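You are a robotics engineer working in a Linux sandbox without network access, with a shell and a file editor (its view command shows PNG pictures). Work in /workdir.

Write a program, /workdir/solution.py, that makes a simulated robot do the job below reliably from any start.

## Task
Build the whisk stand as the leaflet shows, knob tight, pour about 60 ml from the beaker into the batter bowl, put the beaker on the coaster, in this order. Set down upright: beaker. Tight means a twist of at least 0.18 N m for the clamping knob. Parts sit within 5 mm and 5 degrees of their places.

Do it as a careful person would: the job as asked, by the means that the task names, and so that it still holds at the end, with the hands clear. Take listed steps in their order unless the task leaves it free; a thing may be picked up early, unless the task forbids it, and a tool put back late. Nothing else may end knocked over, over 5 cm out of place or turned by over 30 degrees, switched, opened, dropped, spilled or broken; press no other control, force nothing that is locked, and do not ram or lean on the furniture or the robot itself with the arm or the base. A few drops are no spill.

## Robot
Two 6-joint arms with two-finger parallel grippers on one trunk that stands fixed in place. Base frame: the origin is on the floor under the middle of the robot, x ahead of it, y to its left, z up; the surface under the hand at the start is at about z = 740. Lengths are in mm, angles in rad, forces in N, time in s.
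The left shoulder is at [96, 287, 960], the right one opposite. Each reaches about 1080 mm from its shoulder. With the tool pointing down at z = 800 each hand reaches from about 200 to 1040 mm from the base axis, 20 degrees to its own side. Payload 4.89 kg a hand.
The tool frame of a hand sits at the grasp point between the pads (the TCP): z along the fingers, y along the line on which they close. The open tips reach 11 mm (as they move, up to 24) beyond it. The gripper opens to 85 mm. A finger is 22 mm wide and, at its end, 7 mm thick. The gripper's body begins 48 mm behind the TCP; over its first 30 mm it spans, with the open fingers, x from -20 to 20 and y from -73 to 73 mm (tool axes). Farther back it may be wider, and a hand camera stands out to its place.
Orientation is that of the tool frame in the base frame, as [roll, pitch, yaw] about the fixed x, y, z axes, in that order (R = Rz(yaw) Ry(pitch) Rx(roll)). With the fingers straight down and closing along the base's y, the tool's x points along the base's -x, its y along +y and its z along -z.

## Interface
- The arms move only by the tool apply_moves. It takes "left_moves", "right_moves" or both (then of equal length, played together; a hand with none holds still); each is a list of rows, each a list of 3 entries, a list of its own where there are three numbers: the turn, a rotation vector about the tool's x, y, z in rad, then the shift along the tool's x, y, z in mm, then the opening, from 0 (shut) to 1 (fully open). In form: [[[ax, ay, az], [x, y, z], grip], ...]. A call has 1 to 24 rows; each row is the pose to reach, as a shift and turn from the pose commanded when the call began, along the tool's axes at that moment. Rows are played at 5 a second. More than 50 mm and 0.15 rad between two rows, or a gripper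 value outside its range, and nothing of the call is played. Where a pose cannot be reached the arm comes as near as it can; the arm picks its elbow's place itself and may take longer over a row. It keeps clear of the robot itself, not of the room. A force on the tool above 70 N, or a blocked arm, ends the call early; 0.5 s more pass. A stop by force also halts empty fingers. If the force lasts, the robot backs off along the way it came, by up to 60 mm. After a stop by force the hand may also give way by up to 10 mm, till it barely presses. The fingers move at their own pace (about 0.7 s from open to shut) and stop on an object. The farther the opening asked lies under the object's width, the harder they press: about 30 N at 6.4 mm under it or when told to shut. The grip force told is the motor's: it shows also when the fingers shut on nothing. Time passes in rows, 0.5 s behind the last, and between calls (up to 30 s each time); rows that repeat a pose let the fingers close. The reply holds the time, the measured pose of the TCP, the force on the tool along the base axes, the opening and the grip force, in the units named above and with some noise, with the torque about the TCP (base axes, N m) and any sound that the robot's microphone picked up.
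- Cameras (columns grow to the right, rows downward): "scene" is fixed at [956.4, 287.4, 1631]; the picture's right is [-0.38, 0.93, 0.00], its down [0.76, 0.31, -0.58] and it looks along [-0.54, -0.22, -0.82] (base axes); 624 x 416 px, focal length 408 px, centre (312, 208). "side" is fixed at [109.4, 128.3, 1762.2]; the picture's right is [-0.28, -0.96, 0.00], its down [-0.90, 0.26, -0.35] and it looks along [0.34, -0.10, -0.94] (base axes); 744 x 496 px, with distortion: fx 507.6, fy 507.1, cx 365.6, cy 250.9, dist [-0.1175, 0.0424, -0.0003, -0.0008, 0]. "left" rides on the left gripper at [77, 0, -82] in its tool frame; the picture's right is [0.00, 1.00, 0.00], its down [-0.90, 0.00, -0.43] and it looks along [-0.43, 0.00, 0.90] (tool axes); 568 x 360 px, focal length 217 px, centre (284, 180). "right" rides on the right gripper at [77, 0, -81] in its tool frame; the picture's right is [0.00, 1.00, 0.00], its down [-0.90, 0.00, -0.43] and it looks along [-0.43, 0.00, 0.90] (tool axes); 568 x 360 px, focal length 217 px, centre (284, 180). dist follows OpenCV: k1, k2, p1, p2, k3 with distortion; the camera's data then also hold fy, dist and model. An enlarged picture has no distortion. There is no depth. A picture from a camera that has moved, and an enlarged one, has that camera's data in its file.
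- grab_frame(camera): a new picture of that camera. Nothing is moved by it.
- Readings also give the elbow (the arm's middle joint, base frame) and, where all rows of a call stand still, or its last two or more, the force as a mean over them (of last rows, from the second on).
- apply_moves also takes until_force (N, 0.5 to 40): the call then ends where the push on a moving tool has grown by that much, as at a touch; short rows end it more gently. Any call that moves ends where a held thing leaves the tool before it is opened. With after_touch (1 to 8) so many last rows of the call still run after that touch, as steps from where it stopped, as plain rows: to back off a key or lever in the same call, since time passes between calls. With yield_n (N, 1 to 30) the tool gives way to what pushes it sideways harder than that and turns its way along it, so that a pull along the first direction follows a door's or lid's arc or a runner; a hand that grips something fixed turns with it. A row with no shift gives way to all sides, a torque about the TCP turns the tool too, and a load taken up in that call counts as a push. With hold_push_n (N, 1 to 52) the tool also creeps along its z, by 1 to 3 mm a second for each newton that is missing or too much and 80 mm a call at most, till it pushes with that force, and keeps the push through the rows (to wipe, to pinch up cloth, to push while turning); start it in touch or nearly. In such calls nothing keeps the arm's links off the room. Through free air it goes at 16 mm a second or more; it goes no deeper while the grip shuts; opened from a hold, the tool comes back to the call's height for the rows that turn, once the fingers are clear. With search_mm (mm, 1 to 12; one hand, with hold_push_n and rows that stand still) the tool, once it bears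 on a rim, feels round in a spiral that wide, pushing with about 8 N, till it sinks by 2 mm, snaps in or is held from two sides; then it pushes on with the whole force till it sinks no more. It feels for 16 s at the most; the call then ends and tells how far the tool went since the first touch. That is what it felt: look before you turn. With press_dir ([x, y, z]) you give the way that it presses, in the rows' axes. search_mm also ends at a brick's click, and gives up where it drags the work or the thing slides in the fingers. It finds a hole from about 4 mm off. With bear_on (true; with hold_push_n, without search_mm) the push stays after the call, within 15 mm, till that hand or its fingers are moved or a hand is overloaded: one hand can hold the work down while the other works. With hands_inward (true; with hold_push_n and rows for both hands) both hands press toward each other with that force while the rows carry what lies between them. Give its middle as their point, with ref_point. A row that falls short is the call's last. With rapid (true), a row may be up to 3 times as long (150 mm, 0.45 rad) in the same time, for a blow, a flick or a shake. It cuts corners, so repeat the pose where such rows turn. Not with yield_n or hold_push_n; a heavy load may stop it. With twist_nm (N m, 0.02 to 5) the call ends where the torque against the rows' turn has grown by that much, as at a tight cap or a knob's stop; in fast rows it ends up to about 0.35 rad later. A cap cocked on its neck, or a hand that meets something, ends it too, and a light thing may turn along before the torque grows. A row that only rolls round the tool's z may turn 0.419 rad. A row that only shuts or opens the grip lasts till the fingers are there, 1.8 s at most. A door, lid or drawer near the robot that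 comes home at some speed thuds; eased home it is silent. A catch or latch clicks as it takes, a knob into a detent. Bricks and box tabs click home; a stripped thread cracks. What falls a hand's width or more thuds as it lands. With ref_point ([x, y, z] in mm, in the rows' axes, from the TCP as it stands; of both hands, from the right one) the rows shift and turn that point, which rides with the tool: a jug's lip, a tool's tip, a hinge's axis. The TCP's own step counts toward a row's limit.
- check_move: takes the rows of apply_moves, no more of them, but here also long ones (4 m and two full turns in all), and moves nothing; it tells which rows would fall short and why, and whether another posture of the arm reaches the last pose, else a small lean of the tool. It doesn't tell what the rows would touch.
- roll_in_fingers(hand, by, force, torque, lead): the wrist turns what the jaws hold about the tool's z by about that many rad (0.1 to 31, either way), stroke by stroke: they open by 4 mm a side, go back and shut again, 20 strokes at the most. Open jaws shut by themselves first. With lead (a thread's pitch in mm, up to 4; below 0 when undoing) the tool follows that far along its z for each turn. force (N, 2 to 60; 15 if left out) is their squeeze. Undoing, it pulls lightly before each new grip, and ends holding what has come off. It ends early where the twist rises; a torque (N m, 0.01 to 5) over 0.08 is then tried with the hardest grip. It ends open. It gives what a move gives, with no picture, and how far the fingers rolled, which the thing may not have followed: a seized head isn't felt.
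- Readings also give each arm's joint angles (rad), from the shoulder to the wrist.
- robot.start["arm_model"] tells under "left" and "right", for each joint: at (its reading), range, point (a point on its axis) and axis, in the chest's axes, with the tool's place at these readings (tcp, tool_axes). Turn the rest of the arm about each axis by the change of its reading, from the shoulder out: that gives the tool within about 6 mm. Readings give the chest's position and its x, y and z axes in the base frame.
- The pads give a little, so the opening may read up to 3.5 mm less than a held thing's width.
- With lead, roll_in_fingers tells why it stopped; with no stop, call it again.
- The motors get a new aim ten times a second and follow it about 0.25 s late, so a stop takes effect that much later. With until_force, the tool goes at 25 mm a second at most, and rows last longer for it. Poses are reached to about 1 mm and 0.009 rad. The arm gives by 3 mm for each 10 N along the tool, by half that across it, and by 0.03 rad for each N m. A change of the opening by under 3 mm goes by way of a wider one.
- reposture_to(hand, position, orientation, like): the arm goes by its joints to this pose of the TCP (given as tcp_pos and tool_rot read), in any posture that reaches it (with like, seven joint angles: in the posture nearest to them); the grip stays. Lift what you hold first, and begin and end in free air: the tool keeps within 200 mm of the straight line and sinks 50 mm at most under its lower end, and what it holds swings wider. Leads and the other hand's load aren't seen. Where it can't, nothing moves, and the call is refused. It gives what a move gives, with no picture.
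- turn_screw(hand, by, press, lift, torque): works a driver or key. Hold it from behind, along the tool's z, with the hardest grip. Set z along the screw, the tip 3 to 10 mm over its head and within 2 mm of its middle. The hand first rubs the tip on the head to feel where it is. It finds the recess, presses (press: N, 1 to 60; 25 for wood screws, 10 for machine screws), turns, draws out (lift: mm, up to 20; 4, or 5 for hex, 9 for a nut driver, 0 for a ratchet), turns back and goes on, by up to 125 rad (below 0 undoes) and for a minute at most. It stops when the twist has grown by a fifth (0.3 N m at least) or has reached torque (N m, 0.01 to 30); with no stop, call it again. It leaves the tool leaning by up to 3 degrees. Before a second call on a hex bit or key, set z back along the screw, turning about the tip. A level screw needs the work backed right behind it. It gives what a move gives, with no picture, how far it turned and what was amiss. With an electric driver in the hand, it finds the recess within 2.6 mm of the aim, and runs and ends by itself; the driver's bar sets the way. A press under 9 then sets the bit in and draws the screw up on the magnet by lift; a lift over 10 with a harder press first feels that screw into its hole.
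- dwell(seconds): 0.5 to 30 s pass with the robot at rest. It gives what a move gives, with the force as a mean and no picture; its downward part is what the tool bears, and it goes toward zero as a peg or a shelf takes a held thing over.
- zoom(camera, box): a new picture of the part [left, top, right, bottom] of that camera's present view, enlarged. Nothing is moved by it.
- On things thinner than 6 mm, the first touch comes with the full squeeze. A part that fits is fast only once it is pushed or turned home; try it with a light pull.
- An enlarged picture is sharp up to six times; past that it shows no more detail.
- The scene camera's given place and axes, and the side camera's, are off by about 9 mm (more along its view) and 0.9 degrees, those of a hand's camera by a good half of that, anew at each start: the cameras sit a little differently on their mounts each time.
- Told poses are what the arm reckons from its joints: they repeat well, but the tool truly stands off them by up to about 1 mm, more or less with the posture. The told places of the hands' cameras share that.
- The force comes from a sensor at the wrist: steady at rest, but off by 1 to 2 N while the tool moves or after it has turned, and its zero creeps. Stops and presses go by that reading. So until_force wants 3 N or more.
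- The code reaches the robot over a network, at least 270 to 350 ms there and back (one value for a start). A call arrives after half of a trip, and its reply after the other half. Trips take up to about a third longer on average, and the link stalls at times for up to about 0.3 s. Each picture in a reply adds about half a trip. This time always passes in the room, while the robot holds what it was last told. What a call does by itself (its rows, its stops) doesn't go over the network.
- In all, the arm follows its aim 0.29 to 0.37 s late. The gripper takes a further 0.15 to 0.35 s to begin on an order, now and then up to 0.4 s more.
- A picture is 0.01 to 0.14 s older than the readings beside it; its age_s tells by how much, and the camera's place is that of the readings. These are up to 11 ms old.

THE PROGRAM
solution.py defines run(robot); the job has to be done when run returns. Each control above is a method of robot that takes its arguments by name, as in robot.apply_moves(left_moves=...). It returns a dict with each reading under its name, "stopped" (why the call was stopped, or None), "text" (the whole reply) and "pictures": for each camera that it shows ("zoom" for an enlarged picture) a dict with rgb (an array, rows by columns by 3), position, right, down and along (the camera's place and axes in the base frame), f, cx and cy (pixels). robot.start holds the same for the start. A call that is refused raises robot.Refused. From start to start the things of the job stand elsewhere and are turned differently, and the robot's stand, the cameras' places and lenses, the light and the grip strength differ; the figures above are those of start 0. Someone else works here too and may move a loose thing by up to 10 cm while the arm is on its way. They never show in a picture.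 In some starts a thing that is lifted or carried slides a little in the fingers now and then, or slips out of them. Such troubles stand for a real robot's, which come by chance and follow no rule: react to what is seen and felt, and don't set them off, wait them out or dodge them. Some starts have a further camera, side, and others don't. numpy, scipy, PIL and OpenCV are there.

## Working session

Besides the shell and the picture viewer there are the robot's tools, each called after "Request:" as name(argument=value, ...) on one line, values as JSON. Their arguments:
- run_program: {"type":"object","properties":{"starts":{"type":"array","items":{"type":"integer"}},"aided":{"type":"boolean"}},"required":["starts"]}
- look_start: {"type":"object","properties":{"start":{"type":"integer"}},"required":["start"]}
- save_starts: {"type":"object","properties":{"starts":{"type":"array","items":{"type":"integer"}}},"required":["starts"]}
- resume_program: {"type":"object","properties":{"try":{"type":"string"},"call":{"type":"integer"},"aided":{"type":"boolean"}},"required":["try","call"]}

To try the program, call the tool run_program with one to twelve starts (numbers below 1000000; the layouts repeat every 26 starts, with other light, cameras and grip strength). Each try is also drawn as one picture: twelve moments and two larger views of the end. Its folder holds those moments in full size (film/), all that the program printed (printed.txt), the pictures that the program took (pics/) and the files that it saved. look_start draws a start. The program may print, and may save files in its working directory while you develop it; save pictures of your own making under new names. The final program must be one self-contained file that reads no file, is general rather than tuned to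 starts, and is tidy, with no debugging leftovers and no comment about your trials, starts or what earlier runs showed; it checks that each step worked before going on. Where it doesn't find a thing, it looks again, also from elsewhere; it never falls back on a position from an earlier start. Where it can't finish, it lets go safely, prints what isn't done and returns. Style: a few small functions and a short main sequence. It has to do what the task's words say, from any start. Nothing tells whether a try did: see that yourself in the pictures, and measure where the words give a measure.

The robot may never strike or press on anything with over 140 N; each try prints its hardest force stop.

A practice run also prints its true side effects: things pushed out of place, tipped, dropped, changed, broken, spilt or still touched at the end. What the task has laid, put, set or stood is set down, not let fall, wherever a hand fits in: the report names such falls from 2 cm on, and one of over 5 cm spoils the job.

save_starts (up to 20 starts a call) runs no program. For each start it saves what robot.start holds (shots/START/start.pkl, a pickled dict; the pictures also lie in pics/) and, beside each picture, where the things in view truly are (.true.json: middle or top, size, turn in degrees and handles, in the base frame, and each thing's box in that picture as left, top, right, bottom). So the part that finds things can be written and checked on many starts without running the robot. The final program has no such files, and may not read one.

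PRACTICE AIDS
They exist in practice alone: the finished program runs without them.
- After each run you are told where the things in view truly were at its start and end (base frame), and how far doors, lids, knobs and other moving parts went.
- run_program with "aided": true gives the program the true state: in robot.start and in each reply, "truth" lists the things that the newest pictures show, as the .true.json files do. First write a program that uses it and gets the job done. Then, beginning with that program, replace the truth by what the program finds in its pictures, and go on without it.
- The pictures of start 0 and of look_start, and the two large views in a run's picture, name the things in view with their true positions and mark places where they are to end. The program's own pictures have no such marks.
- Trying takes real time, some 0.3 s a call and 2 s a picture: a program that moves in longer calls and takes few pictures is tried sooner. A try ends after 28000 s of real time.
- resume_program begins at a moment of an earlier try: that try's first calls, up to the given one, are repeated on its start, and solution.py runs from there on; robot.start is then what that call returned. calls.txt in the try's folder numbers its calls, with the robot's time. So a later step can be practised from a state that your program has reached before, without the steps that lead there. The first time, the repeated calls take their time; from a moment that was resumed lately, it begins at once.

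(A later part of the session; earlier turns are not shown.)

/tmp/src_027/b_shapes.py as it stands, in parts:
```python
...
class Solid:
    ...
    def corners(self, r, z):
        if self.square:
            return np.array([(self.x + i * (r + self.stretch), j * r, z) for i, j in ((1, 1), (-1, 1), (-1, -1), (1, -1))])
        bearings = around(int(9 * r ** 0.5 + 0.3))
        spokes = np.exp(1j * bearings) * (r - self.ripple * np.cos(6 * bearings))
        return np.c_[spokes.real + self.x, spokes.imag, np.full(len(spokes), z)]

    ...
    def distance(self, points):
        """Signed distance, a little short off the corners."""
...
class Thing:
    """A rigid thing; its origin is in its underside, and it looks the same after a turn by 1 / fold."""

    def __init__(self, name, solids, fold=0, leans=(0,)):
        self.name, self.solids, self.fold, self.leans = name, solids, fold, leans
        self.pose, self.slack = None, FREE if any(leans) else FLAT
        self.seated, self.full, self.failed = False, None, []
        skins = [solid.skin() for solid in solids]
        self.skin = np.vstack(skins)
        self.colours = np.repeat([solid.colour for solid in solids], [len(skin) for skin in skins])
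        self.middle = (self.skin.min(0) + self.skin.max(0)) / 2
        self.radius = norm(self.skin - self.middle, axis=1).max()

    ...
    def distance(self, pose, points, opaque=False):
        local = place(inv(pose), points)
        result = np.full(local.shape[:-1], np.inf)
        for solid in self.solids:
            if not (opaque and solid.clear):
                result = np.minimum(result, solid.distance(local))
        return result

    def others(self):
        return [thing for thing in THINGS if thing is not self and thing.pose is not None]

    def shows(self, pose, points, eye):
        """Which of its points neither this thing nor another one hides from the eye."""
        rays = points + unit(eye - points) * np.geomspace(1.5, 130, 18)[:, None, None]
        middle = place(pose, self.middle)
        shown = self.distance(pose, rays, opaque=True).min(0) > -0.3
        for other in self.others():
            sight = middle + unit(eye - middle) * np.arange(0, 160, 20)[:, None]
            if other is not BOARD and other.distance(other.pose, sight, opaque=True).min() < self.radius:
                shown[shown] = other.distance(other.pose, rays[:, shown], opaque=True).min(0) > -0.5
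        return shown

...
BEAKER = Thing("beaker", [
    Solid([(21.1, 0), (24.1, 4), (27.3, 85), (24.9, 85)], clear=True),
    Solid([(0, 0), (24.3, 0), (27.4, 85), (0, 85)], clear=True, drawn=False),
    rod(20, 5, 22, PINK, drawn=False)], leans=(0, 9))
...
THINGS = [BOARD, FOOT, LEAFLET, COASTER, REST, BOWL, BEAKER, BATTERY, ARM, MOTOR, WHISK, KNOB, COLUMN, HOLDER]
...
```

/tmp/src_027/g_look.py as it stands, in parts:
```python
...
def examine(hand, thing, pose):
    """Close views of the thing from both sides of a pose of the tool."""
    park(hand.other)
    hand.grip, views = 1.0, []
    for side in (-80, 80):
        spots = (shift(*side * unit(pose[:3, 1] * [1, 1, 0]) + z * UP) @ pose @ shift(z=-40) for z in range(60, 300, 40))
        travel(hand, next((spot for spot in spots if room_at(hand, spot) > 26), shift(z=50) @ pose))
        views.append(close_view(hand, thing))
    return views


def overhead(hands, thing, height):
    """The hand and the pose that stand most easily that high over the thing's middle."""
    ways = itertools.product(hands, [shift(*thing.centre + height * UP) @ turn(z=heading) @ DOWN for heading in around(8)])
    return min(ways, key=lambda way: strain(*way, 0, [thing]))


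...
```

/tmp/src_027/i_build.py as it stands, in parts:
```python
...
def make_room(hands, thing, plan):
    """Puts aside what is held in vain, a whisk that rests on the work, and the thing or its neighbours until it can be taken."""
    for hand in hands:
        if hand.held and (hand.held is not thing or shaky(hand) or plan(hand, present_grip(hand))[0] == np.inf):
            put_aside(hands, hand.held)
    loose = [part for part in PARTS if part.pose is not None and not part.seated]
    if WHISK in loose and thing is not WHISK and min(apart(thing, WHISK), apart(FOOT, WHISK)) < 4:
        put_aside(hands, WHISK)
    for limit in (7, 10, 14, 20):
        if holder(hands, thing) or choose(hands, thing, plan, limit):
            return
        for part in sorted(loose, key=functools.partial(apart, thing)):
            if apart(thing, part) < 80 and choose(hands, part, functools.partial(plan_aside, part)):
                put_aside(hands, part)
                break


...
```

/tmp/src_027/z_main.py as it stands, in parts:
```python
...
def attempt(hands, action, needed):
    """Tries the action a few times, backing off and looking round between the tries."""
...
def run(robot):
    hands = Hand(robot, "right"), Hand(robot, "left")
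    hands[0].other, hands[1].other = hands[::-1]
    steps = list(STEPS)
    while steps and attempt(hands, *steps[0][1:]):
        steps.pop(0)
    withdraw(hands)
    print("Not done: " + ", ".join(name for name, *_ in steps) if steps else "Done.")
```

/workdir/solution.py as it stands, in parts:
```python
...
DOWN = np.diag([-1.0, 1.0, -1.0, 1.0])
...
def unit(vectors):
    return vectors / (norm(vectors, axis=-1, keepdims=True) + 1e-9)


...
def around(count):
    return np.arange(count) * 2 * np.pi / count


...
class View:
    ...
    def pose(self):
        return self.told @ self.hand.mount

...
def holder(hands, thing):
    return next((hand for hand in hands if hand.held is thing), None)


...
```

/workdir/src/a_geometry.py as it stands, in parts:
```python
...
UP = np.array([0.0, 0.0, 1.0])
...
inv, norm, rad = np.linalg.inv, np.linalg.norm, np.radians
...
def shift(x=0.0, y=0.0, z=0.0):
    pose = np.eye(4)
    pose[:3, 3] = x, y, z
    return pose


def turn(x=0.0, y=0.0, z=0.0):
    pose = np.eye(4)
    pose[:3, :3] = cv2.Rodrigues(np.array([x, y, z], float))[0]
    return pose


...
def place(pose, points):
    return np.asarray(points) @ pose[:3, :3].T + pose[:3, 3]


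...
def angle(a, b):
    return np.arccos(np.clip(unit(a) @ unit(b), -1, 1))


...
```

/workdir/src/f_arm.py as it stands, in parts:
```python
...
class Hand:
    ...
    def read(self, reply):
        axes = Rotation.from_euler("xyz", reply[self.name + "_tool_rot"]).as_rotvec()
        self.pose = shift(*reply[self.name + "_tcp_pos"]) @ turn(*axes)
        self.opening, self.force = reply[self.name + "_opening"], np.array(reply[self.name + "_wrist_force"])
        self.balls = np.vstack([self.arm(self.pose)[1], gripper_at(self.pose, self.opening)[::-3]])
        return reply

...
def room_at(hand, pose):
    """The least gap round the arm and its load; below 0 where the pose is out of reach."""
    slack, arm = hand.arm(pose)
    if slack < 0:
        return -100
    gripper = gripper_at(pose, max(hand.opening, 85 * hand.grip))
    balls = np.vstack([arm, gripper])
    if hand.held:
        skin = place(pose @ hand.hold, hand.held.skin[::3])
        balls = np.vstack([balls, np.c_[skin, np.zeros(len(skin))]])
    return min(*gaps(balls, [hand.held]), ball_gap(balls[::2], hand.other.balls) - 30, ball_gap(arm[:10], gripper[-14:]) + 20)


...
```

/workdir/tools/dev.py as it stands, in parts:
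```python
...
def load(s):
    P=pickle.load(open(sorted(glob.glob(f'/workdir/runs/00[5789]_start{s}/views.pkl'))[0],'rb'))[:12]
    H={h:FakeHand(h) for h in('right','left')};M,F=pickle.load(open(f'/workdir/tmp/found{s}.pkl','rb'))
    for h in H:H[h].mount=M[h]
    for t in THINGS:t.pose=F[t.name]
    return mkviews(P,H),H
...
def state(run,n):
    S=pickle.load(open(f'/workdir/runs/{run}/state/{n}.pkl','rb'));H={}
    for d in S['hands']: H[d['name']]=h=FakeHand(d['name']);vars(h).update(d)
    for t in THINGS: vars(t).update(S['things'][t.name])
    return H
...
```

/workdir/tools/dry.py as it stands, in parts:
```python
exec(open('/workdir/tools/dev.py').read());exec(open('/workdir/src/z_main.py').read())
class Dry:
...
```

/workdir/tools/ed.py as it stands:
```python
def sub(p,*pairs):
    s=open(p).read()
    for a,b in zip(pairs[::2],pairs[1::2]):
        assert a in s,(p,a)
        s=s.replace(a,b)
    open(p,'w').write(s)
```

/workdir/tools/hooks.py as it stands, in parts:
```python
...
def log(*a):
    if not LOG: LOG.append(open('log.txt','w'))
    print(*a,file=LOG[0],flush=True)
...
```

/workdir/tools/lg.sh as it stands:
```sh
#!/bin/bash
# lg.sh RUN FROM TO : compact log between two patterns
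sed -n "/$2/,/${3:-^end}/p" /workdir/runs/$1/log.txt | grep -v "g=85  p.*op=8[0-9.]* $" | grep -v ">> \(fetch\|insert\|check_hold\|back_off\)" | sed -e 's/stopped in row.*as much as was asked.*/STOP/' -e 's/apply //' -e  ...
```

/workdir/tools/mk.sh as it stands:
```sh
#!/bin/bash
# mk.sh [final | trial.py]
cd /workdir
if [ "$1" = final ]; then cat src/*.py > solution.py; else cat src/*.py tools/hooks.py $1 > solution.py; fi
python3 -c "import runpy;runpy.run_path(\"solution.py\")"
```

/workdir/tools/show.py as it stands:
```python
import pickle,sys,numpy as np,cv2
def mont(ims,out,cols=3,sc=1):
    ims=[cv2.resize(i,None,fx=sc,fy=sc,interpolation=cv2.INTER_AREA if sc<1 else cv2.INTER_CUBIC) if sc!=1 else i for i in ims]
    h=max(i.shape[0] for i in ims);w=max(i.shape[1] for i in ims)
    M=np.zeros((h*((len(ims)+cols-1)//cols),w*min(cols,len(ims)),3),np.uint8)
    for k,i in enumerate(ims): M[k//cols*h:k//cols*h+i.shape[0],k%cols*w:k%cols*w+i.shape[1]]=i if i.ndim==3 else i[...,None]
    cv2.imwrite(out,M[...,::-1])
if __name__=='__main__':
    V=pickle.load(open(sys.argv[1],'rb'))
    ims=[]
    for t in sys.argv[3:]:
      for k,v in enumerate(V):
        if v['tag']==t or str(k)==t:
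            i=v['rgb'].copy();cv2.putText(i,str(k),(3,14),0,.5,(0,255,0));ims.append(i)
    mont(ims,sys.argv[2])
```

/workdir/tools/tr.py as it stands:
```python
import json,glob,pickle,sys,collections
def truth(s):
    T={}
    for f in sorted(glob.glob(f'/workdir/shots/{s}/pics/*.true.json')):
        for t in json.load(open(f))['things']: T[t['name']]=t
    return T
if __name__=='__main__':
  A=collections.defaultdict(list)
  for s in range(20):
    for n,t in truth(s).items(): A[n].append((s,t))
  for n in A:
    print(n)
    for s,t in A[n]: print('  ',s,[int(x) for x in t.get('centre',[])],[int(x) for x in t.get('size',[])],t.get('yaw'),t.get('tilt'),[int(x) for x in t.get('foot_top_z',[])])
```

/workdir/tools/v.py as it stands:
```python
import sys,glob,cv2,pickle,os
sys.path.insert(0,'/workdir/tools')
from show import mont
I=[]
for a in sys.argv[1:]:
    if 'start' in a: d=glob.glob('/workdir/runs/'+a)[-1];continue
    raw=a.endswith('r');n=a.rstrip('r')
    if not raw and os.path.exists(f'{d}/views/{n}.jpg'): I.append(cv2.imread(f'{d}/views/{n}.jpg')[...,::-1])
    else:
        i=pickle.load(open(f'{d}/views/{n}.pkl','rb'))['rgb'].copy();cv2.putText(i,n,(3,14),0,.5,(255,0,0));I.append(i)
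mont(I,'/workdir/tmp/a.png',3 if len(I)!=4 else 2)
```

View /workdir/tmp/a.png

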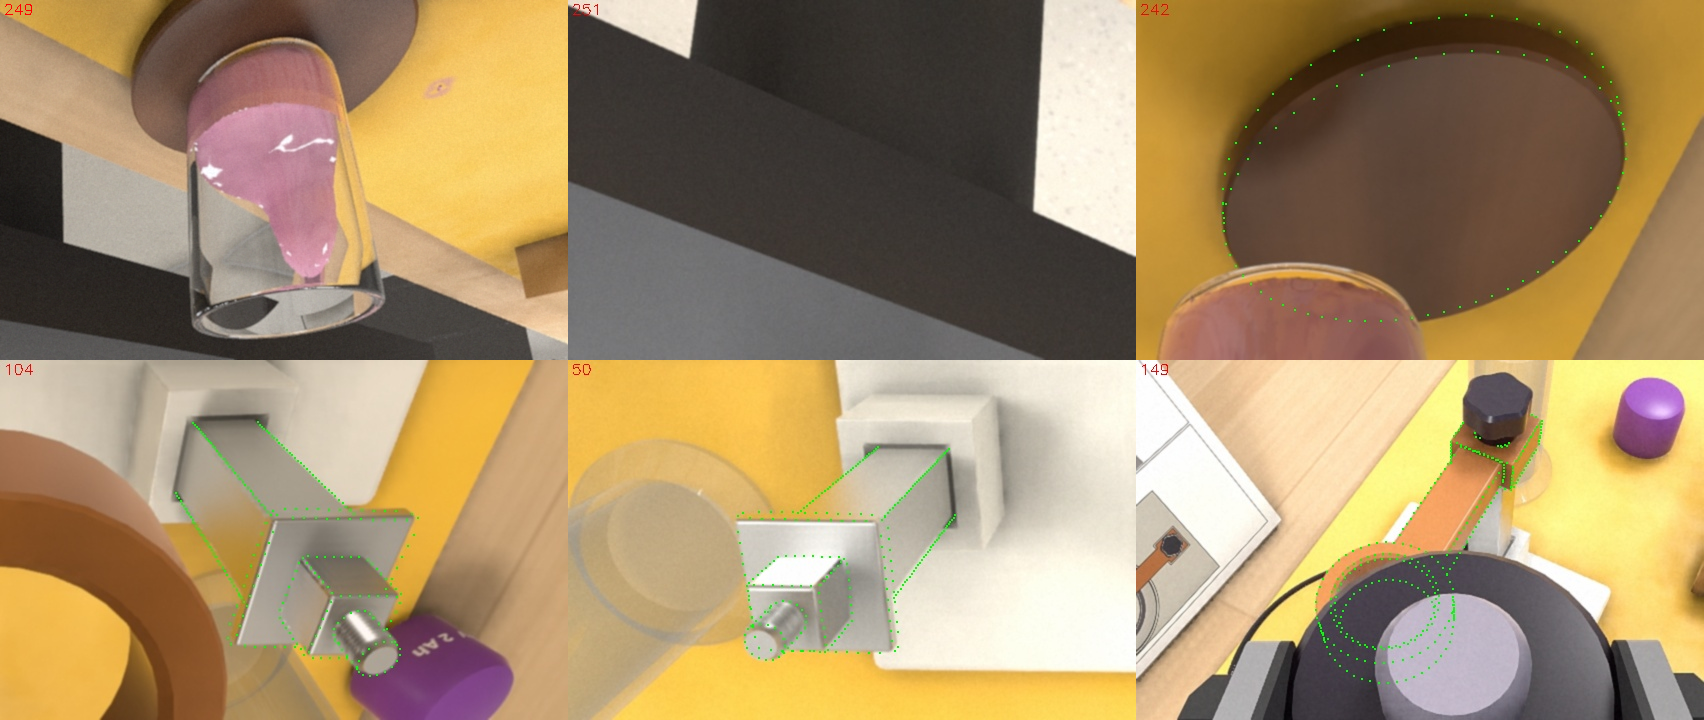

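```bash
cd /workdir && cat > tmp/c5.py <<'E'
exec(open('/workdir/tools/dev.py').read())
import re
R=[]
for f in sorted(glob.glob('/workdir/runs/02[457]*/log.txt')):
    run=f.split('/')[-2]
    for name,a,b,like,at in re.findall(r'   fit (.*) v\[(\d+), (\d+)\] like ([\d.]+).* at \[(.*?)\]',open(f).read()):
        for n in (a,b):
            p=pickle.load(open(f'/workdir/runs/{run}/views/{n}.pkl','rb'));state(run,int(n)-1);t={t.name:t for t in THINGS}[name]
            cam=p['tool']@shift(77,0,-82)@turn(y=-0.445)
            q=place(inv(cam),t.centre)
            R.append((round(angle(q,UP),2),name,run,n,np.degrees(np.arctan2(q[:2],q[2])).round(),norm(q).round(),like))
print(len(R),np.percentile([r[0] for r in R],[50,80,90,95]))
for r in sorted(R,key=lambda r:-r[0])[:22]: print(*r)
E
python3 tmp/c5.py
```

```text
714 [0.39 0.51 0.56 0.59]
1.89 knob 025_start2 110 [ 108. -163.] 317.0 0.60
1.72 knob 024_start2 128 [ 101. -102.] 314.0 0.40
1.52 column 025_start9 45 [ 87. -68.] 343.0 0.65
1.14 knob 025_start13 226 [ 26. -65.] 933.0 0.27
1.14 knob 025_start13 260 [ 27. -65.] 933.0 0.35
0.99 beaker 025_start2 243 [55. 25.] 323.0 0.56
0.98 column 025_start2 28 [-28. -54.] 712.0 0.58
0.97 column 024_start2 28 [-27. -54.] 712.0 0.58
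0.92 beaker 025_start16 391 [51. 21.] 337.0 0.56
0.91 beaker 025_start16 412 [51. 21.] 338.0 0.58
0.91 beaker 025_start2 214 [51. 21.] 340.0 0.57
0.91 beaker 027_start12 334 [51. 21.] 338.0 0.67
0.91 beaker 027_start15 234 [51. 21.] 338.0 0.60
0.91 beaker 027_start8 251 [ 51. -22.] 339.0 0.25
0.87 beaker 024_start14 255 [48. 22.] 299.0 0.53
0.85 knob 025_start13 158 [-12. -48.] 688.0 0.25
0.85 coaster 025_start3 258 [ 28. -45.] 634.0 0.64
0.81 beaker 025_start9 341 [43. 24.] 270.0 0.57
0.81 beaker 027_start7 250 [45. 20.] 312.0 0.63
0.8 beaker 025_start6 249 [43. 23.] 269.0 0.57
0.77 whisk 027_start4 247 [38. 30.] 192.0 0.54
0.77 whisk 027_start4 249 [ 38. -30.] 192.0 0.54
```

```bash
cd /workdir && python3 - <<'E'
exec(open('tools/ed.py').read())
sub('src/g_look.py','''    hand.grip, views = 1.0, []
    for side in (-80, 80):
        spots = (shift(*side * unit(pose[:3, 1] * [1, 1, 0]) + z * UP) @ pose @ shift(z=-40) for z in range(60, 300, 40))
''','''    hand.grip, views, across = 1.0, [], unit(pose[:3, 1] * [1, 1, 0])
    heights = range(60, 300 if pose[2, 2] < -0.85 else 180, 40)
    for side in (-across, across):
        spots = (shift(*far * side + z * UP) @ pose @ shift(z=-40) for far in (80, 40, 0) for z in heights)
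''')
sub('src/b_shapes.py','''        rays = points + unit(eye - points) * np.geomspace(1.5, 130, 18)[:, None, None]
        middle = place(pose, self.middle)
        shown = self.distance(pose, rays, opaque=True).min(0) > -0.3
        for other in self.others():
            sight = middle + unit(eye - middle) * np.arange(0, 160, 20)[:, None]
''','''        rays = points + unit(eye - points) * self.RAY_STEPS[:, None, None]
        middle = place(pose, self.middle)
        sight = middle + unit(eye - middle) * np.arange(0, 220, 20)[:, None]
        shown = self.distance(pose, rays, opaque=True).min(0) > -0.3
        for other in self.others():
''','''by 1 / fold."""

''','''by 1 / fold."""
    RAY_STEPS = np.r_[np.geomspace(1.5, 130, 18), 160, 190]

''')
sub('src/z_main.py','''        steps.pop(0)
''','''        steps.pop(0)
    if holder(hands, BEAKER) and attempt(hands, *steps[-1][1:]):
        steps.pop()
''')
E
tools/mk.sh final; awk 'length>120{print FILENAME": "FNR": "length}' src/*.py; python3 -m pyflakes solution.py 2>&1 | head
```

```text
src/b_shapes.py: 49: 123
src/f_arm.py: 140: 126
src/g_look.py: 98: 123
src/i_build.py: 57: 129
python3.13: No module named pyflakes
```

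```bash
cd /workdir && python3 - <<'E'
exec(open('tools/ed.py').read())
sub('src/b_shapes.py','''        rays = points + unit(eye - points) * self.RAY_STEPS[:, None, None]
        middle = place(pose, self.middle)
''','''        middle = place(pose, self.middle)
        rays = points + unit(eye - points) * np.minimum(self.RAY_STEPS, norm(eye - middle))[:, None, None]
''','''            return np.array([(self.x + i * (r + self.stretch), j * r, z) for i, j in ((1, 1), (-1, 1), (-1, -1), (1, -1))])
''','''            signs = (1, 1), (-1, 1), (-1, -1), (1, -1)
            return np.array([(self.x + i * (r + self.stretch), j * r, z) for i, j in signs])
''')
sub('src/f_arm.py','''hand.other.balls) - 30, ball_gap''','''hand.other.balls) - 30,
               ball_gap''')
sub('src/g_look.py','''    ways = itertools.product(hands, [shift(*thing.centre + height * UP) @ turn(z=heading) @ DOWN for heading in around(8)])
    return min(ways, key''','''    poses = [shift(*thing.centre + height * UP) @ turn(z=heading) @ DOWN for heading in around(8)]
    return min(itertools.product(hands, poses), key''')
sub('src/i_build.py','''"""Puts aside what is held in vain, a whisk that rests on the work, and the thing or its neighbours until it can be taken."""''','''"""Puts aside what is held in vain, a whisk that rests on the work, and whatever hinders taking the thing."""''')
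E
tools/mk.sh final; awk 'length>120{print FILENAME": "FNR": "length}' src/*.py; grep -n "\.force" solution.py; cat tmp/hb.sh; time bash tmp/hb.sh 2>&1 | tail -30 | cut -c1-170
```

```text
636:        self.opening, self.force = reply[self.name + "_opening"], np.array(reply[self.name + "_wrist_force"])
python3 tmp/h2.py 024_start1 024_start14 024_start5 025_start2 025_start3 024_start2 > tmp/o1.txt & python3 tmp/h2.py 025_start16 025_start17 025_start6 025_start9 025_start13 025_start19 > tmp/o2.txt; wait; cat tmp/o1.txt tmp/o2.txt
('holder arm', 7) 14 mean [1.36 0.47 0.72] max [2.27 0.8 ] minlike 0.68
('knob', 0) 14 mean [1.42 0.25 0.43] max [2.02 0.57] minlike 0.33
('knob', 7) 14 mean [1.52 0.36 0.45] max [2.16 1.22] minlike 0.36
('motor', 0) 17 mean [3.46 2.71 0.64] max [30.83 39.63] minlike 0.19
('motor', 7) 17 mean [5.81 3.48 0.65] max [46.77 38.57] minlike 0.22
('whisk', 0) 15 mean [1.24 0.38 0.66] max [2.19 0.86] minlike 0.59
('whisk', 7) 15 mean [1.24 0.37 0.67] max [2.16 0.74] minlike 0.61
025_start16 323 beaker m 0 [ -3.39   6.3  -18.08] dt 0.0 like 0.43
025_start16 323 beaker m 7 [ -3.38   6.28 -18.08] dt 0.0 like 0.43
025_start17 143 knob m 7 [ 0.33 -0.06  0.35] dt 6.7 like 0.33
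025_start9 352 beaker m 7 [-1.81  1.96  1.83] dt 4.1 like 0.53
025_start9 416 beaker m 7 [-1.85  1.18  1.57] dt 3.6 like 0.45
025_start13 38 column m 0 [ 0.07 -0.42 -3.64] dt 3.9 like 0.67
025_start13 38 column m 7 [ -0.17  -3.11 -12.83] dt 1.3 like 0.70
('battery', 0) 14 mean [1.45 0.47 0.53] max [2.56 1.27] minlike 0.46
('battery', 7) 14 mean [1.56 0.58 0.56] max [2.69 1.16] minlike 0.51
('beaker', 0) 22 mean [3.01 0.84 0.45] max [19.45  2.81] minlike 0.37
('beaker', 7) 22 mean [3.24 1.46 0.49] max [19.44  4.13] minlike 0.43
('bowl', 0) 19 mean [1.34 0.49 0.72] max [2.19 1.78] minlike 0.64
('bowl', 7) 19 mean [1.6  0.47 0.75] max [3.3  0.85] minlike 0.71
('column', 0) 18 mean [1.65 0.65 0.62] max [3.66 3.94] minlike 0.53
('column', 7) 18 mean [2.92 0.79 0.65] max [13.2   2.99] minlike 0.53
('holder arm', 0) 21 mean [1.15 0.24 0.69] max [2.25 0.63] minlike 0.58
('holder arm', 7) 21 mean [1.1  0.43 0.7 ] max [2.24 0.94] minlike 0.64
('knob', 0) 14 mean [1.27 0.34 0.46] max [1.93 1.4 ] minlike 0.39
('knob', 7) 14 mean [1.26 0.91 0.46] max [2.14 6.67] minlike 0.33
('motor', 0) 12 mean [1.2 0.4 0.7] max [1.77 1.  ] minlike 0.62
('motor', 7) 12 mean [1.39 0.35 0.72] max [1.76 0.81] minlike 0.69
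('whisk', 0) 19 mean [1.29 0.39 0.63] max [2.28 0.89] minlike 0.59
('whisk', 7) 19 mean [1.23 0.31 0.64] max [2.03 0.75] minlike 0.59
real	4m5.809s
user	7m29.626s
sys	0m0.517s
```

```bash
cd /workdir && sed -i 's/        self.opening, self.force = reply\[self.name + "_opening"\], np.array(reply\[self.name + "_wrist_force"\])/        self.opening = reply[self.name + "_opening"]/' src/f_arm.py && tools/mk.sh final && tools/lg.sh 025_start16 "^#31[89] " "^#33[0-9] " 200 | head -24; python3 tools/v.py 025_start16 323r 326r
```

```text
#318 1004s l n=8 g=79 p=[411.7, 456.5, 858.0] F=[-0.9, -5.2, -5.9] op=78.8 
 fit beaker v[315, 317, 319] like 0.45 moved [ 0.09 -0.04 -0.01 -0.06 -0.06 -1.68] at [412.34 456.44 750.5 ] err [1.05 0.46 1. ] tilt 0.4/0
#320 1008s l n=4 g=79 {8} p=[412.0, 456.1, 813.1] F=[0.0, -0.2, -0.1] op=78.8 
#321 1010s l n=2 g=0 p=[411.9, 456.2, 813.1] F=[-0.3, 0.0, -0.1] op=53.3 
#322 1013s l n=7 g=0 p=[412.0, 456.0, 843.2] F=[-0.5, 0.1, -2.5] op=53.6 
 fit beaker v[323] like 0.14 moved [-0.14 -0.23 -0.2 0.04 -0.03 -0.05] at [412.71 456.34 780.84] err [-0.61 -0.69 15.34] tilt 0.4/1
 fit beaker v[323] like 0.36 moved [21.56 -0.49 26.24 0.4 -0.65 -0.49] at [410.09 463.94 747.43] err [ -3.4 6.31 -18.08] tilt 1.0/1
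#324 1017s l n=18 g=0 {4} p=[412.4, 456.4, 826.4] F=[-0.1, -0.2, -0.8] op=53.6 STOP
#325 1019s l n=2 g=73 p=[412.4, 456.4, 826.5] F=[-0.2, -0.3, 0.0] op=73.4 
#326 1021s l n=4 g=73 p=[412.1, 456.3, 881.1] F=[0.1, 0.0, -0.2] op=73.4 
!! fetch the beaker slid in the fingers
!! pour the beaker slid in the fingers
#327 1027s l n=7 g=73 {25} p=[412.3, 456.0, 1000.0] F=[-0.3, -0.9, -0.3] op=73.4 
>> choose ['beaker'] cpu 4.3 left grip [ 0.28 -0.34 62.35 -131.36 61.52 64.07] w 53 open 79Traceback (most recent call last):
  File "/workdir/tools/v.py", line 10, in <module>
    i=pickle.load(open(f'{d}/views/{n}.pkl','rb'))['rgb'].copy();cv2.putText(i,n,(3,14),0,.5,(255,0,0));I.append(i)
                  ~~~~^^^^^^^^^^^^^^^^^^^^^^^^^^^
FileNotFoundError: [Errno 2] No such file or directory: '/workdir/runs/025_start16/views/326.pkl'
```

View /workdir/tmp/a.png

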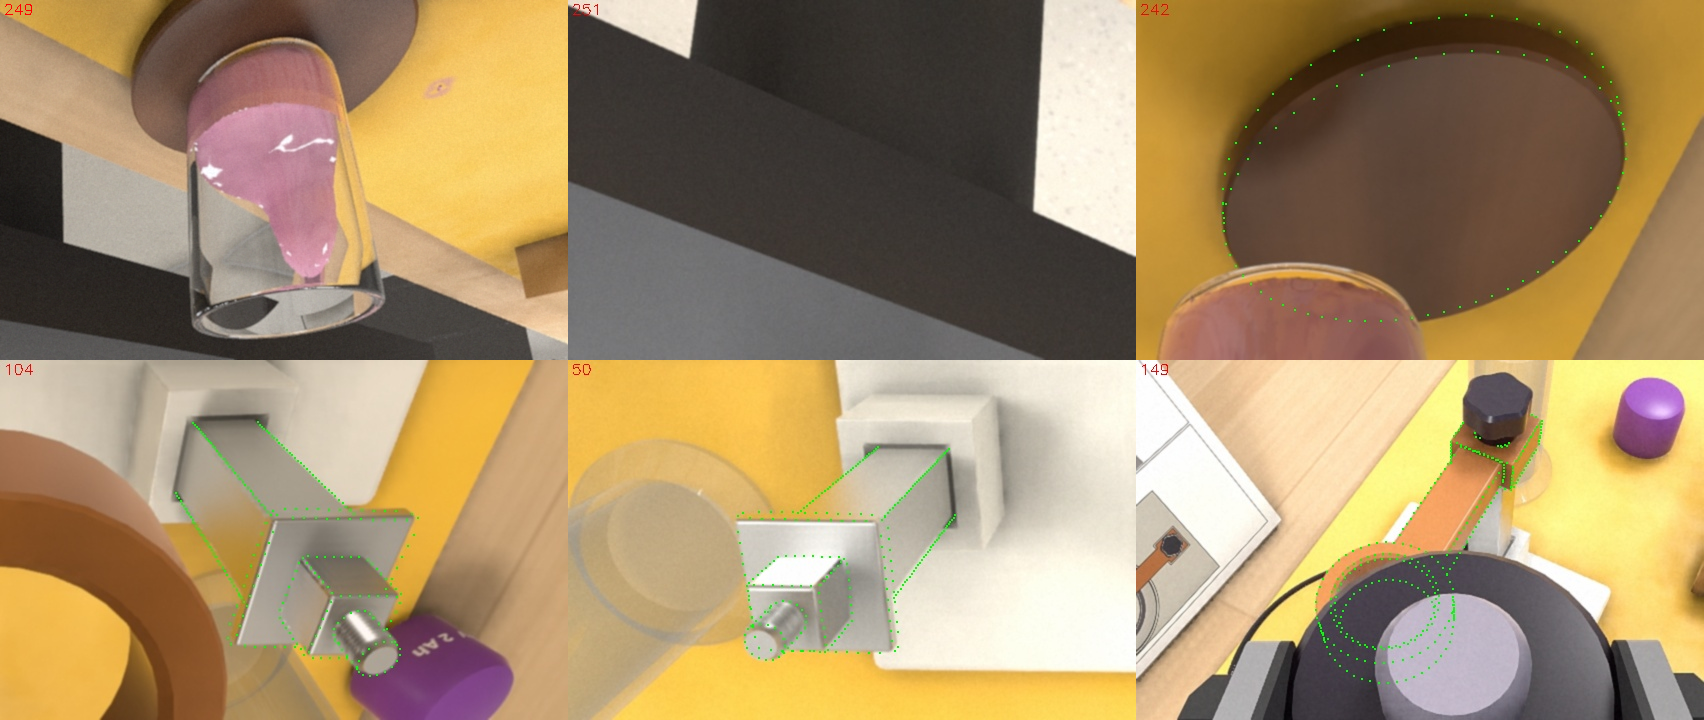

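Request:
run_program(starts=[20,21,22,23,24,25,35,39])

```text
start 20: the program ran to its end; ended at 768 s after 237 calls; force stops 0; side effects: none; picture: runs/028_start20/film.png
truly, at the start (base frame, mm): whisk stand foot middle [476.0, -92.0, 774.0], turned -91.0 degrees; steel column middle [233.0, -307.0, 815.0], turned 132.0 degrees; batter bowl middle [473.0, 135.0, 786.0], turned 99.0 degrees; holder arm middle [317.0, -142.0, 758.0], turned -87.0 degrees; geared whisk middle [495.0, -370.0, 772.0], turned 164.0 degrees; clamping knob middle [322.0, -329.0, 797.0], turned -91.0 degrees; blender motor middle [382.0, -452.0, 804.0], turned 3.0 degrees; battery pack middle [603.0, -437.0, 767.0], turned 112.0 degrees; beaker middle [236.0, 201.0, 783.0], turned 145.0 degrees; coaster middle [319.0, 89.0, 752.0], turned -7.0 degrees; whisk holder middle [508.0, -275.0, 813.0], turned -91.0 degrees
truly, at the end (base frame, mm): whisk stand foot middle [476.0, -92.0, 774.0], turned -91.0 degrees; steel column middle [474.0, -178.0, 839.0], turned 179.0 degrees; batter bowl middle [476.0, -55.0, 802.0], turned 160.0 degrees; holder arm middle [476.0, -118.0, 892.0], turned -91.0 degrees; geared whisk middle [477.0, -70.0, 857.0], turned -101.0 degrees; clamping knob middle [474.0, -177.0, 916.0], turned 0.0 degrees; blender motor middle [477.0, -68.0, 980.0], turned -113.0 degrees; battery pack middle [477.0, -67.0, 1045.0], turned -111.0 degrees; beaker middle [319.0, 90.0, 799.0], turned -65.0 degrees; coaster middle [319.0, 89.0, 753.0], turned -7.0 degrees
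About 56 ml are poured.
Done.

start 21: the program ran to its end; ended at 1201 s after 387 calls; force stops 0; side effects: none; picture: runs/028_start21/film.png
truly, at the start (base frame, mm): whisk stand foot middle [811.0, 18.0, 774.0], turned -90.0 degrees; steel column middle [683.0, -293.0, 823.0], turned 19.0 degrees; batter bowl middle [831.0, 275.0, 786.0], turned -90.0 degrees; holder arm middle [655.0, 19.0, 758.0], turned -105.0 degrees; geared whisk middle [836.0, -328.0, 766.0], turned 180.0 degrees; clamping knob middle [659.0, -151.0, 797.0], turned 156.0 degrees; blender motor middle [639.0, -454.0, 765.0], turned -6.0 degrees; battery pack middle [869.0, -335.0, 770.0], turned 99.0 degrees; beaker middle [640.0, 387.0, 791.0], turned -70.0 degrees; coaster middle [609.0, 207.0, 752.0], turned -38.0 degrees; column rest middle [661.0, -190.0, 766.0], turned -90.0 degrees; whisk holder middle [846.0, -165.0, 813.0], turned -90.0 degrees
truly, at the end (base frame, mm): whisk stand foot middle [811.0, 18.0, 774.0], turned -90.0 degrees; steel column middle [811.0, -69.0, 839.0], turned 90.0 degrees; batter bowl middle [812.0, 55.0, 802.0], turned -113.0 degrees; holder arm middle [811.0, -9.0, 891.0], turned -90.0 degrees; geared whisk middle [836.0, -328.0, 766.0], turned 180.0 degrees; clamping knob middle [661.0, -162.0, 792.0], turned 163.0 degrees; blender motor middle [639.0, -454.0, 765.0], turned -6.0 degrees; battery pack middle [869.0, -334.0, 770.0], turned 99.0 degrees; beaker middle [640.0, 387.0, 791.0], turned -70.0 degrees; coaster middle [609.0, 207.0, 752.0], turned -38.0 degrees
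Trouble: the bowl slipped out.
Trouble: the holder arm is not where it was.
Trouble: the knob is not to be seen.
Trouble: the knob is not to be seen.
Trouble: the knob is not to be seen.
Trouble: the knob is not to be seen.
Trouble: the knob is not to be seen.
Trouble: the knob is not to be seen.
Trouble: the knob is not to be seen.
Trouble: the knob is not to be seen.
Not done: fit the knob, fit the whisk, fit the motor, fit the battery, lay the coaster flat, pour, put the beaker on the coaster

start 22: the program ran to its end; ended at 801 s after 243 calls; force stops 0; side effects: none; picture: runs/028_start22/film.png
truly, at the start (base frame, mm): whisk stand foot middle [511.0, 117.0, 775.0], turned -90.0 degrees; steel column middle [287.0, -17.0, 815.0], turned 162.0 degrees; batter bowl middle [569.0, 372.0, 787.0], turned 97.0 degrees; holder arm middle [366.0, 130.0, 759.0], turned -90.0 degrees; geared whisk middle [675.0, -135.0, 762.0], turned 16.0 degrees; clamping knob middle [361.0, -123.0, 797.0], turned -90.0 degrees; blender motor middle [613.0, -229.0, 804.0], turned 91.0 degrees; battery pack middle [326.0, -195.0, 770.0], turned 156.0 degrees; beaker middle [409.0, 438.0, 792.0], turned 174.0 degrees; coaster middle [331.0, 290.0, 753.0], turned -20.0 degrees; whisk holder middle [546.0, -65.0, 813.0], turned -90.0 degrees; column rest middle [361.0, -90.0, 766.0], turned -90.0 degrees; yellow backdrop board middle [471.0, 120.0, 745.0], turned -90.0 degrees
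truly, at the end (base frame, mm): whisk stand foot middle [511.0, 118.0, 774.0], turned -90.0 degrees; steel column middle [511.0, 32.0, 839.0], turned -90.0 degrees; batter bowl middle [512.0, 155.0, 802.0], turned 7.0 degrees; holder arm middle [511.0, 92.0, 892.0], turned -91.0 degrees; geared whisk middle [511.0, 139.0, 857.0], turned 170.0 degrees; clamping knob middle [511.0, 33.0, 916.0], turned -116.0 degrees; blender motor middle [511.0, 141.0, 980.0], turned -119.0 degrees; battery pack middle [511.0, 143.0, 1045.0], turned -37.0 degrees; beaker middle [331.0, 291.0, 799.0], turned 146.0 degrees; coaster middle [331.0, 290.0, 753.0], turned -20.0 degrees
About 58 ml are poured.
Done.

start 23: the program ran to its end; ended at 899 s after 276 calls; force stops 0; side effects: none; picture: runs/028_start23/film.png
truly, at the start (base frame, mm): whisk stand foot middle [561.0, 17.0, 774.0], turned -90.0 degrees; steel column middle [391.0, -290.0, 823.0], turned 52.0 degrees; batter bowl middle [594.0, 229.0, 786.0], turned 0.0 degrees; holder arm middle [375.0, 44.0, 758.0], turned -118.0 degrees; geared whisk middle [494.0, -340.0, 766.0], turned 9.0 degrees; clamping knob middle [411.0, -223.0, 797.0], turned -90.0 degrees; blender motor middle [498.0, -148.0, 804.0], turned 134.0 degrees; battery pack middle [622.0, -318.0, 770.0], turned -150.0 degrees; beaker middle [448.0, 305.0, 791.0], turned 30.0 degrees; coaster middle [421.0, 195.0, 752.0], turned -90.0 degrees; whisk holder middle [596.0, -165.0, 813.0], turned -90.0 degrees; tea towel middle [685.0, 497.0, 761.0], its own corners [[803.0, 516.0, 741.0], [676.0, 570.0, 741.0], [618.0, 430.0, 741.0], [645.0, 386.0, 740.0]], 22% lying open; column rest middle [411.0, -190.0, 766.0], turned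 -90.0 degrees; yellow backdrop board middle [521.0, 20.0, 744.0], turned -90.0 degrees
truly, at the end (base frame, mm): whisk stand foot middle [561.0, 18.0, 774.0], turned -90.0 degrees; steel column middle [561.0, -69.0, 839.0], turned 0.0 degrees; batter bowl middle [561.0, 54.0, 802.0], turned -28.0 degrees; holder arm middle [561.0, -8.0, 892.0], turned -90.0 degrees; geared whisk middle [561.0, 40.0, 858.0], turned 98.0 degrees; clamping knob middle [561.0, -68.0, 916.0], turned 179.0 degrees; blender motor middle [561.0, 42.0, 980.0], turned 163.0 degrees; battery pack middle [562.0, 43.0, 1045.0], turned 175.0 degrees; beaker middle [422.0, 193.0, 799.0], turned 28.0 degrees; coaster middle [421.0, 195.0, 753.0], turned -90.0 degrees
Trouble: the battery is not where it was.
About 52 ml are poured.
Done.

start 24: the program ran to its end; ended at 926 s after 275 calls; force stops 0; side effects: none; picture: runs/028_start24/film.png
truly, at the start (base frame, mm): whisk stand foot middle [460.0, 2.0, 774.0], turned -89.0 degrees; steel column middle [321.0, -347.0, 823.0], turned 159.0 degrees; batter bowl middle [502.0, 238.0, 786.0], turned -166.0 degrees; holder arm middle [298.0, -5.0, 758.0], turned 121.0 degrees; geared whisk middle [557.0, -391.0, 762.0], turned -109.0 degrees; clamping knob middle [314.0, -240.0, 796.0], turned -89.0 degrees; blender motor middle [580.0, -194.0, 804.0], turned 23.0 degrees; battery pack middle [606.0, -275.0, 766.0], turned 47.0 degrees; beaker middle [298.0, 285.0, 791.0], turned 167.0 degrees; coaster middle [318.0, 178.0, 752.0], turned -89.0 degrees; whisk holder middle [498.0, -180.0, 813.0], turned -89.0 degrees; whisk stand leaflet middle [713.0, 187.0, 873.0], turned -87.0 degrees; column rest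 middle [314.0, -207.0, 766.0], turned -89.0 degrees; tea towel middle [585.0, 497.0, 762.0], its own corners [[703.0, 516.0, 741.0], [576.0, 570.0, 741.0], [518.0, 429.0, 741.0], [542.0, 390.0, 743.0]], 22% lying open; yellow backdrop board middle [420.0, 4.0, 744.0], turned -89.0 degrees
truly, at the end (base frame, mm): whisk stand foot middle [460.0, 2.0, 774.0], turned -89.0 degrees; steel column middle [462.0, -84.0, 839.0], turned 91.0 degrees; batter bowl middle [459.0, 41.0, 802.0], turned -18.0 degrees; holder arm middle [461.0, -23.0, 892.0], turned -89.0 degrees; geared whisk middle [460.0, 24.0, 857.0], turned 9.0 degrees; clamping knob middle [462.0, -83.0, 916.0], turned 11.0 degrees; blender motor middle [460.0, 26.0, 979.0], turned 55.0 degrees; battery pack middle [460.0, 27.0, 1045.0], turned -177.0 degrees; beaker middle [319.0, 178.0, 799.0], turned 138.0 degrees; coaster middle [318.0, 178.0, 752.0], turned -89.0 degrees; tea towel middle [585.0, 497.0, 762.0], its own corners [[703.0, 516.0, 741.0], [576.0, 570.0, 741.0], [518.0, 429.0, 741.0], [542.0, 390.0, 743.0]], 22% lying open
Trouble: the holder arm is blocked by something.
About 57 ml are poured.
Done.

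start 25: the program ran to its end; ended at 998 s after 320 calls; force stops 0; side effects: none; picture: runs/028_start25/film.png
truly, at the start (base frame, mm): whisk stand foot middle [461.0, -83.0, 774.0], turned -90.0 degrees; steel column middle [479.0, -384.0, 823.0], turned -87.0 degrees; batter bowl middle [509.0, 145.0, 786.0], turned 67.0 degrees; holder arm middle [316.0, -70.0, 758.0], turned -90.0 degrees; geared whisk middle [575.0, -334.0, 766.0], turned 51.0 degrees; clamping knob middle [311.0, -323.0, 797.0], turned -90.0 degrees; blender motor middle [405.0, -409.0, 804.0], turned 87.0 degrees; battery pack middle [414.0, -330.0, 770.0], turned -64.0 degrees; beaker middle [310.0, 274.0, 791.0], turned 121.0 degrees; coaster middle [275.0, 84.0, 752.0], turned -68.0 degrees; whisk holder middle [496.0, -265.0, 813.0], turned -90.0 degrees; whisk stand leaflet middle [728.0, 85.0, 873.0], turned -93.0 degrees; yellow backdrop board middle [421.0, -80.0, 744.0], turned -90.0 degrees; tea towel middle [585.0, 397.0, 761.0], its own corners [[703.0, 416.0, 741.0], [576.0, 470.0, 741.0], [518.0, 330.0, 741.0], [545.0, 286.0, 740.0]], 22% lying open; column rest middle [311.0, -290.0, 766.0], turned -90.0 degrees
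truly, at the end (base frame, mm): whisk stand foot middle [461.0, -83.0, 774.0], turned -90.0 degrees; steel column middle [461.0, -169.0, 839.0], turned 0.0 degrees; batter bowl middle [461.0, -47.0, 802.0], turned 151.0 degrees; holder arm middle [462.0, -108.0, 892.0], turned -91.0 degrees; geared whisk middle [463.0, -61.0, 858.0], turned -5.0 degrees; clamping knob middle [461.0, -168.0, 916.0], turned -65.0 degrees; blender motor middle [463.0, -59.0, 980.0], turned 122.0 degrees; battery pack middle [463.0, -57.0, 1045.0], turned -57.0 degrees; beaker middle [276.0, 84.0, 799.0], turned -122.0 degrees; coaster middle [275.0, 84.0, 753.0], turned -68.0 degrees
Trouble: the bowl is not where it was.
Trouble: the bowl slid in the fingers.
Trouble: the bowl slid in the fingers.
About 61 ml are poured.
Done.

start 35: the program ran to its end; ended at 1023 s after 322 calls; force stops 0; side effects: none; picture: runs/028_start35/film.png
truly, at the start (base frame, mm): whisk stand foot middle [565.0, 57.0, 774.0], turned -88.0 degrees; steel column middle [799.0, -53.0, 753.0], turned -92.0 degrees; batter bowl middle [578.0, 315.0, 786.0], turned -88.0 degrees; holder arm middle [416.0, 67.0, 758.0], turned -92.0 degrees; geared whisk middle [479.0, -52.0, 771.0], turned -155.0 degrees; clamping knob middle [422.0, -188.0, 797.0], turned -88.0 degrees; blender motor middle [433.0, -395.0, 765.0], turned 21.0 degrees; battery pack middle [804.0, -96.0, 761.0], turned -177.0 degrees; beaker middle [442.0, 327.0, 791.0], turned 86.0 degrees; coaster middle [420.0, 230.0, 752.0], turned -88.0 degrees; whisk holder middle [605.0, -125.0, 813.0], turned -88.0 degrees; column rest middle [421.0, -155.0, 766.0], turned -88.0 degrees
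truly, at the end (base frame, mm): whisk stand foot middle [565.0, 57.0, 774.0], turned -88.0 degrees; steel column middle [568.0, -29.0, 839.0], turned -178.0 degrees; batter bowl middle [566.0, 94.0, 802.0], turned -158.0 degrees; holder arm middle [566.0, 31.0, 892.0], turned -88.0 degrees; geared whisk middle [564.0, 78.0, 857.0], turned 6.0 degrees; clamping knob middle [568.0, -28.0, 916.0], turned 117.0 degrees; blender motor middle [564.0, 80.0, 980.0], turned 40.0 degrees; battery pack middle [564.0, 81.0, 1045.0], turned -55.0 degrees; beaker middle [420.0, 230.0, 799.0], turned 86.0 degrees; coaster middle [420.0, 230.0, 752.0], turned -88.0 degrees
Trouble: the whisk slipped out.
About 61 ml are poured.
Done.

start 39: the program ran to its end; ended at 1124 s after 353 calls; force stops 0; side effects: none; picture: runs/028_start39/film.png
truly, at the start (base frame, mm): whisk stand foot middle [490.0, 33.0, 774.0], turned 75.0 degrees; steel column middle [485.0, -448.0, 753.0], turned -179.0 degrees; batter bowl middle [482.0, 259.0, 786.0], turned -91.0 degrees; holder arm middle [311.0, 18.0, 758.0], turned -91.0 degrees; geared whisk middle [254.0, -47.0, 776.0], turned 93.0 degrees; clamping knob middle [300.0, -235.0, 796.0], turned -91.0 degrees; blender motor middle [558.0, -344.0, 804.0], turned 124.0 degrees; battery pack middle [374.0, -341.0, 769.0], turned -152.0 degrees; beaker middle [306.0, 330.0, 791.0], turned 87.0 degrees; coaster middle [301.0, 177.0, 752.0], turned 3.0 degrees; whisk holder middle [487.0, -181.0, 813.0], turned -91.0 degrees; yellow backdrop board middle [416.0, 6.0, 744.0], turned -91.0 degrees; whisk stand leaflet middle [717.0, 191.0, 873.0], turned -91.0 degrees; tea towel middle [586.0, 497.0, 762.0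], its own corners [[703.0, 516.0, 741.0], [576.0, 570.0, 741.0], [518.0, 429.0, 741.0], [545.0, 386.0, 741.0]], 22% lying open; column rest middle [301.0, -202.0, 766.0], turned -91.0 degrees
truly, at the end (base frame, mm): whisk stand foot middle [490.0, 33.0, 774.0], turned 75.0 degrees; steel column middle [513.0, 117.0, 839.0], turned -15.0 degrees; batter bowl middle [482.0, -3.0, 802.0], turned -106.0 degrees; holder arm middle [497.0, 58.0, 892.0], turned 74.0 degrees; geared whisk middle [485.0, 13.0, 857.0], turned 119.0 degrees; clamping knob middle [513.0, 115.0, 916.0], turned -9.0 degrees; blender motor middle [484.0, 11.0, 979.0], turned 19.0 degrees; battery pack middle [484.0, 10.0, 1045.0], turned -71.0 degrees; beaker middle [301.0, 177.0, 799.0], turned 51.0 degrees; coaster middle [301.0, 177.0, 752.0], turned 3.0 degrees; tea towel middle [586.0, 497.0, 762.0], its own corners [[703.0, 516.0, 741.0], [576.0, 570.0, 741.0], [518.0, 429.0, 741.0], [545.0, 386.0, 741.0]], 22% lying open
Trouble: the column slid in the fingers.
Trouble: the column does not go in.
Trouble: the whisk slipped out.
About 60 ml are poured.
Done.
```

```bash
cd /workdir && ls runs/028_start21/ runs/028_start21/pics | head -40 | tr '\n' ' '; ls runs/028_start21/pics | wc -l; f=$(ls runs/028_start21/pics/*.json | sed -n 6p); cat $f | tr -d ' \n' | cut -c1-700
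```

```text
runs/028_start21/: calls.txt film film.png pics printed.txt solution.py  runs/028_start21/pics: 000_left.json 000_left.png 000_right.json 000_right.png 000_scene.json 000_scene.png 000_side.json 000_side.png 004_right.json 004_right.png 006_right.json 006_right.png 009_right.json 009_right.png 012_right.json 012_right.png 015_right.json 015_right.png 018_right.json 018_right.png 023_left.json 023_left.png 026_left.json 026_left.png 028_left.json 028_left.png 031_left.json 031_left.png 034_left.json 034_left.png 037_left.json 340
{"position":[519.5,-29.2,1189.5],"right":[1.0,0.0057,-0.0008],"down":[0.0058,-0.9828,0.185],"along":[0.0003,-0.185,-0.9828],"f":217.1,"cx":284.0,"cy":180.0,"age_s":0.031}
```

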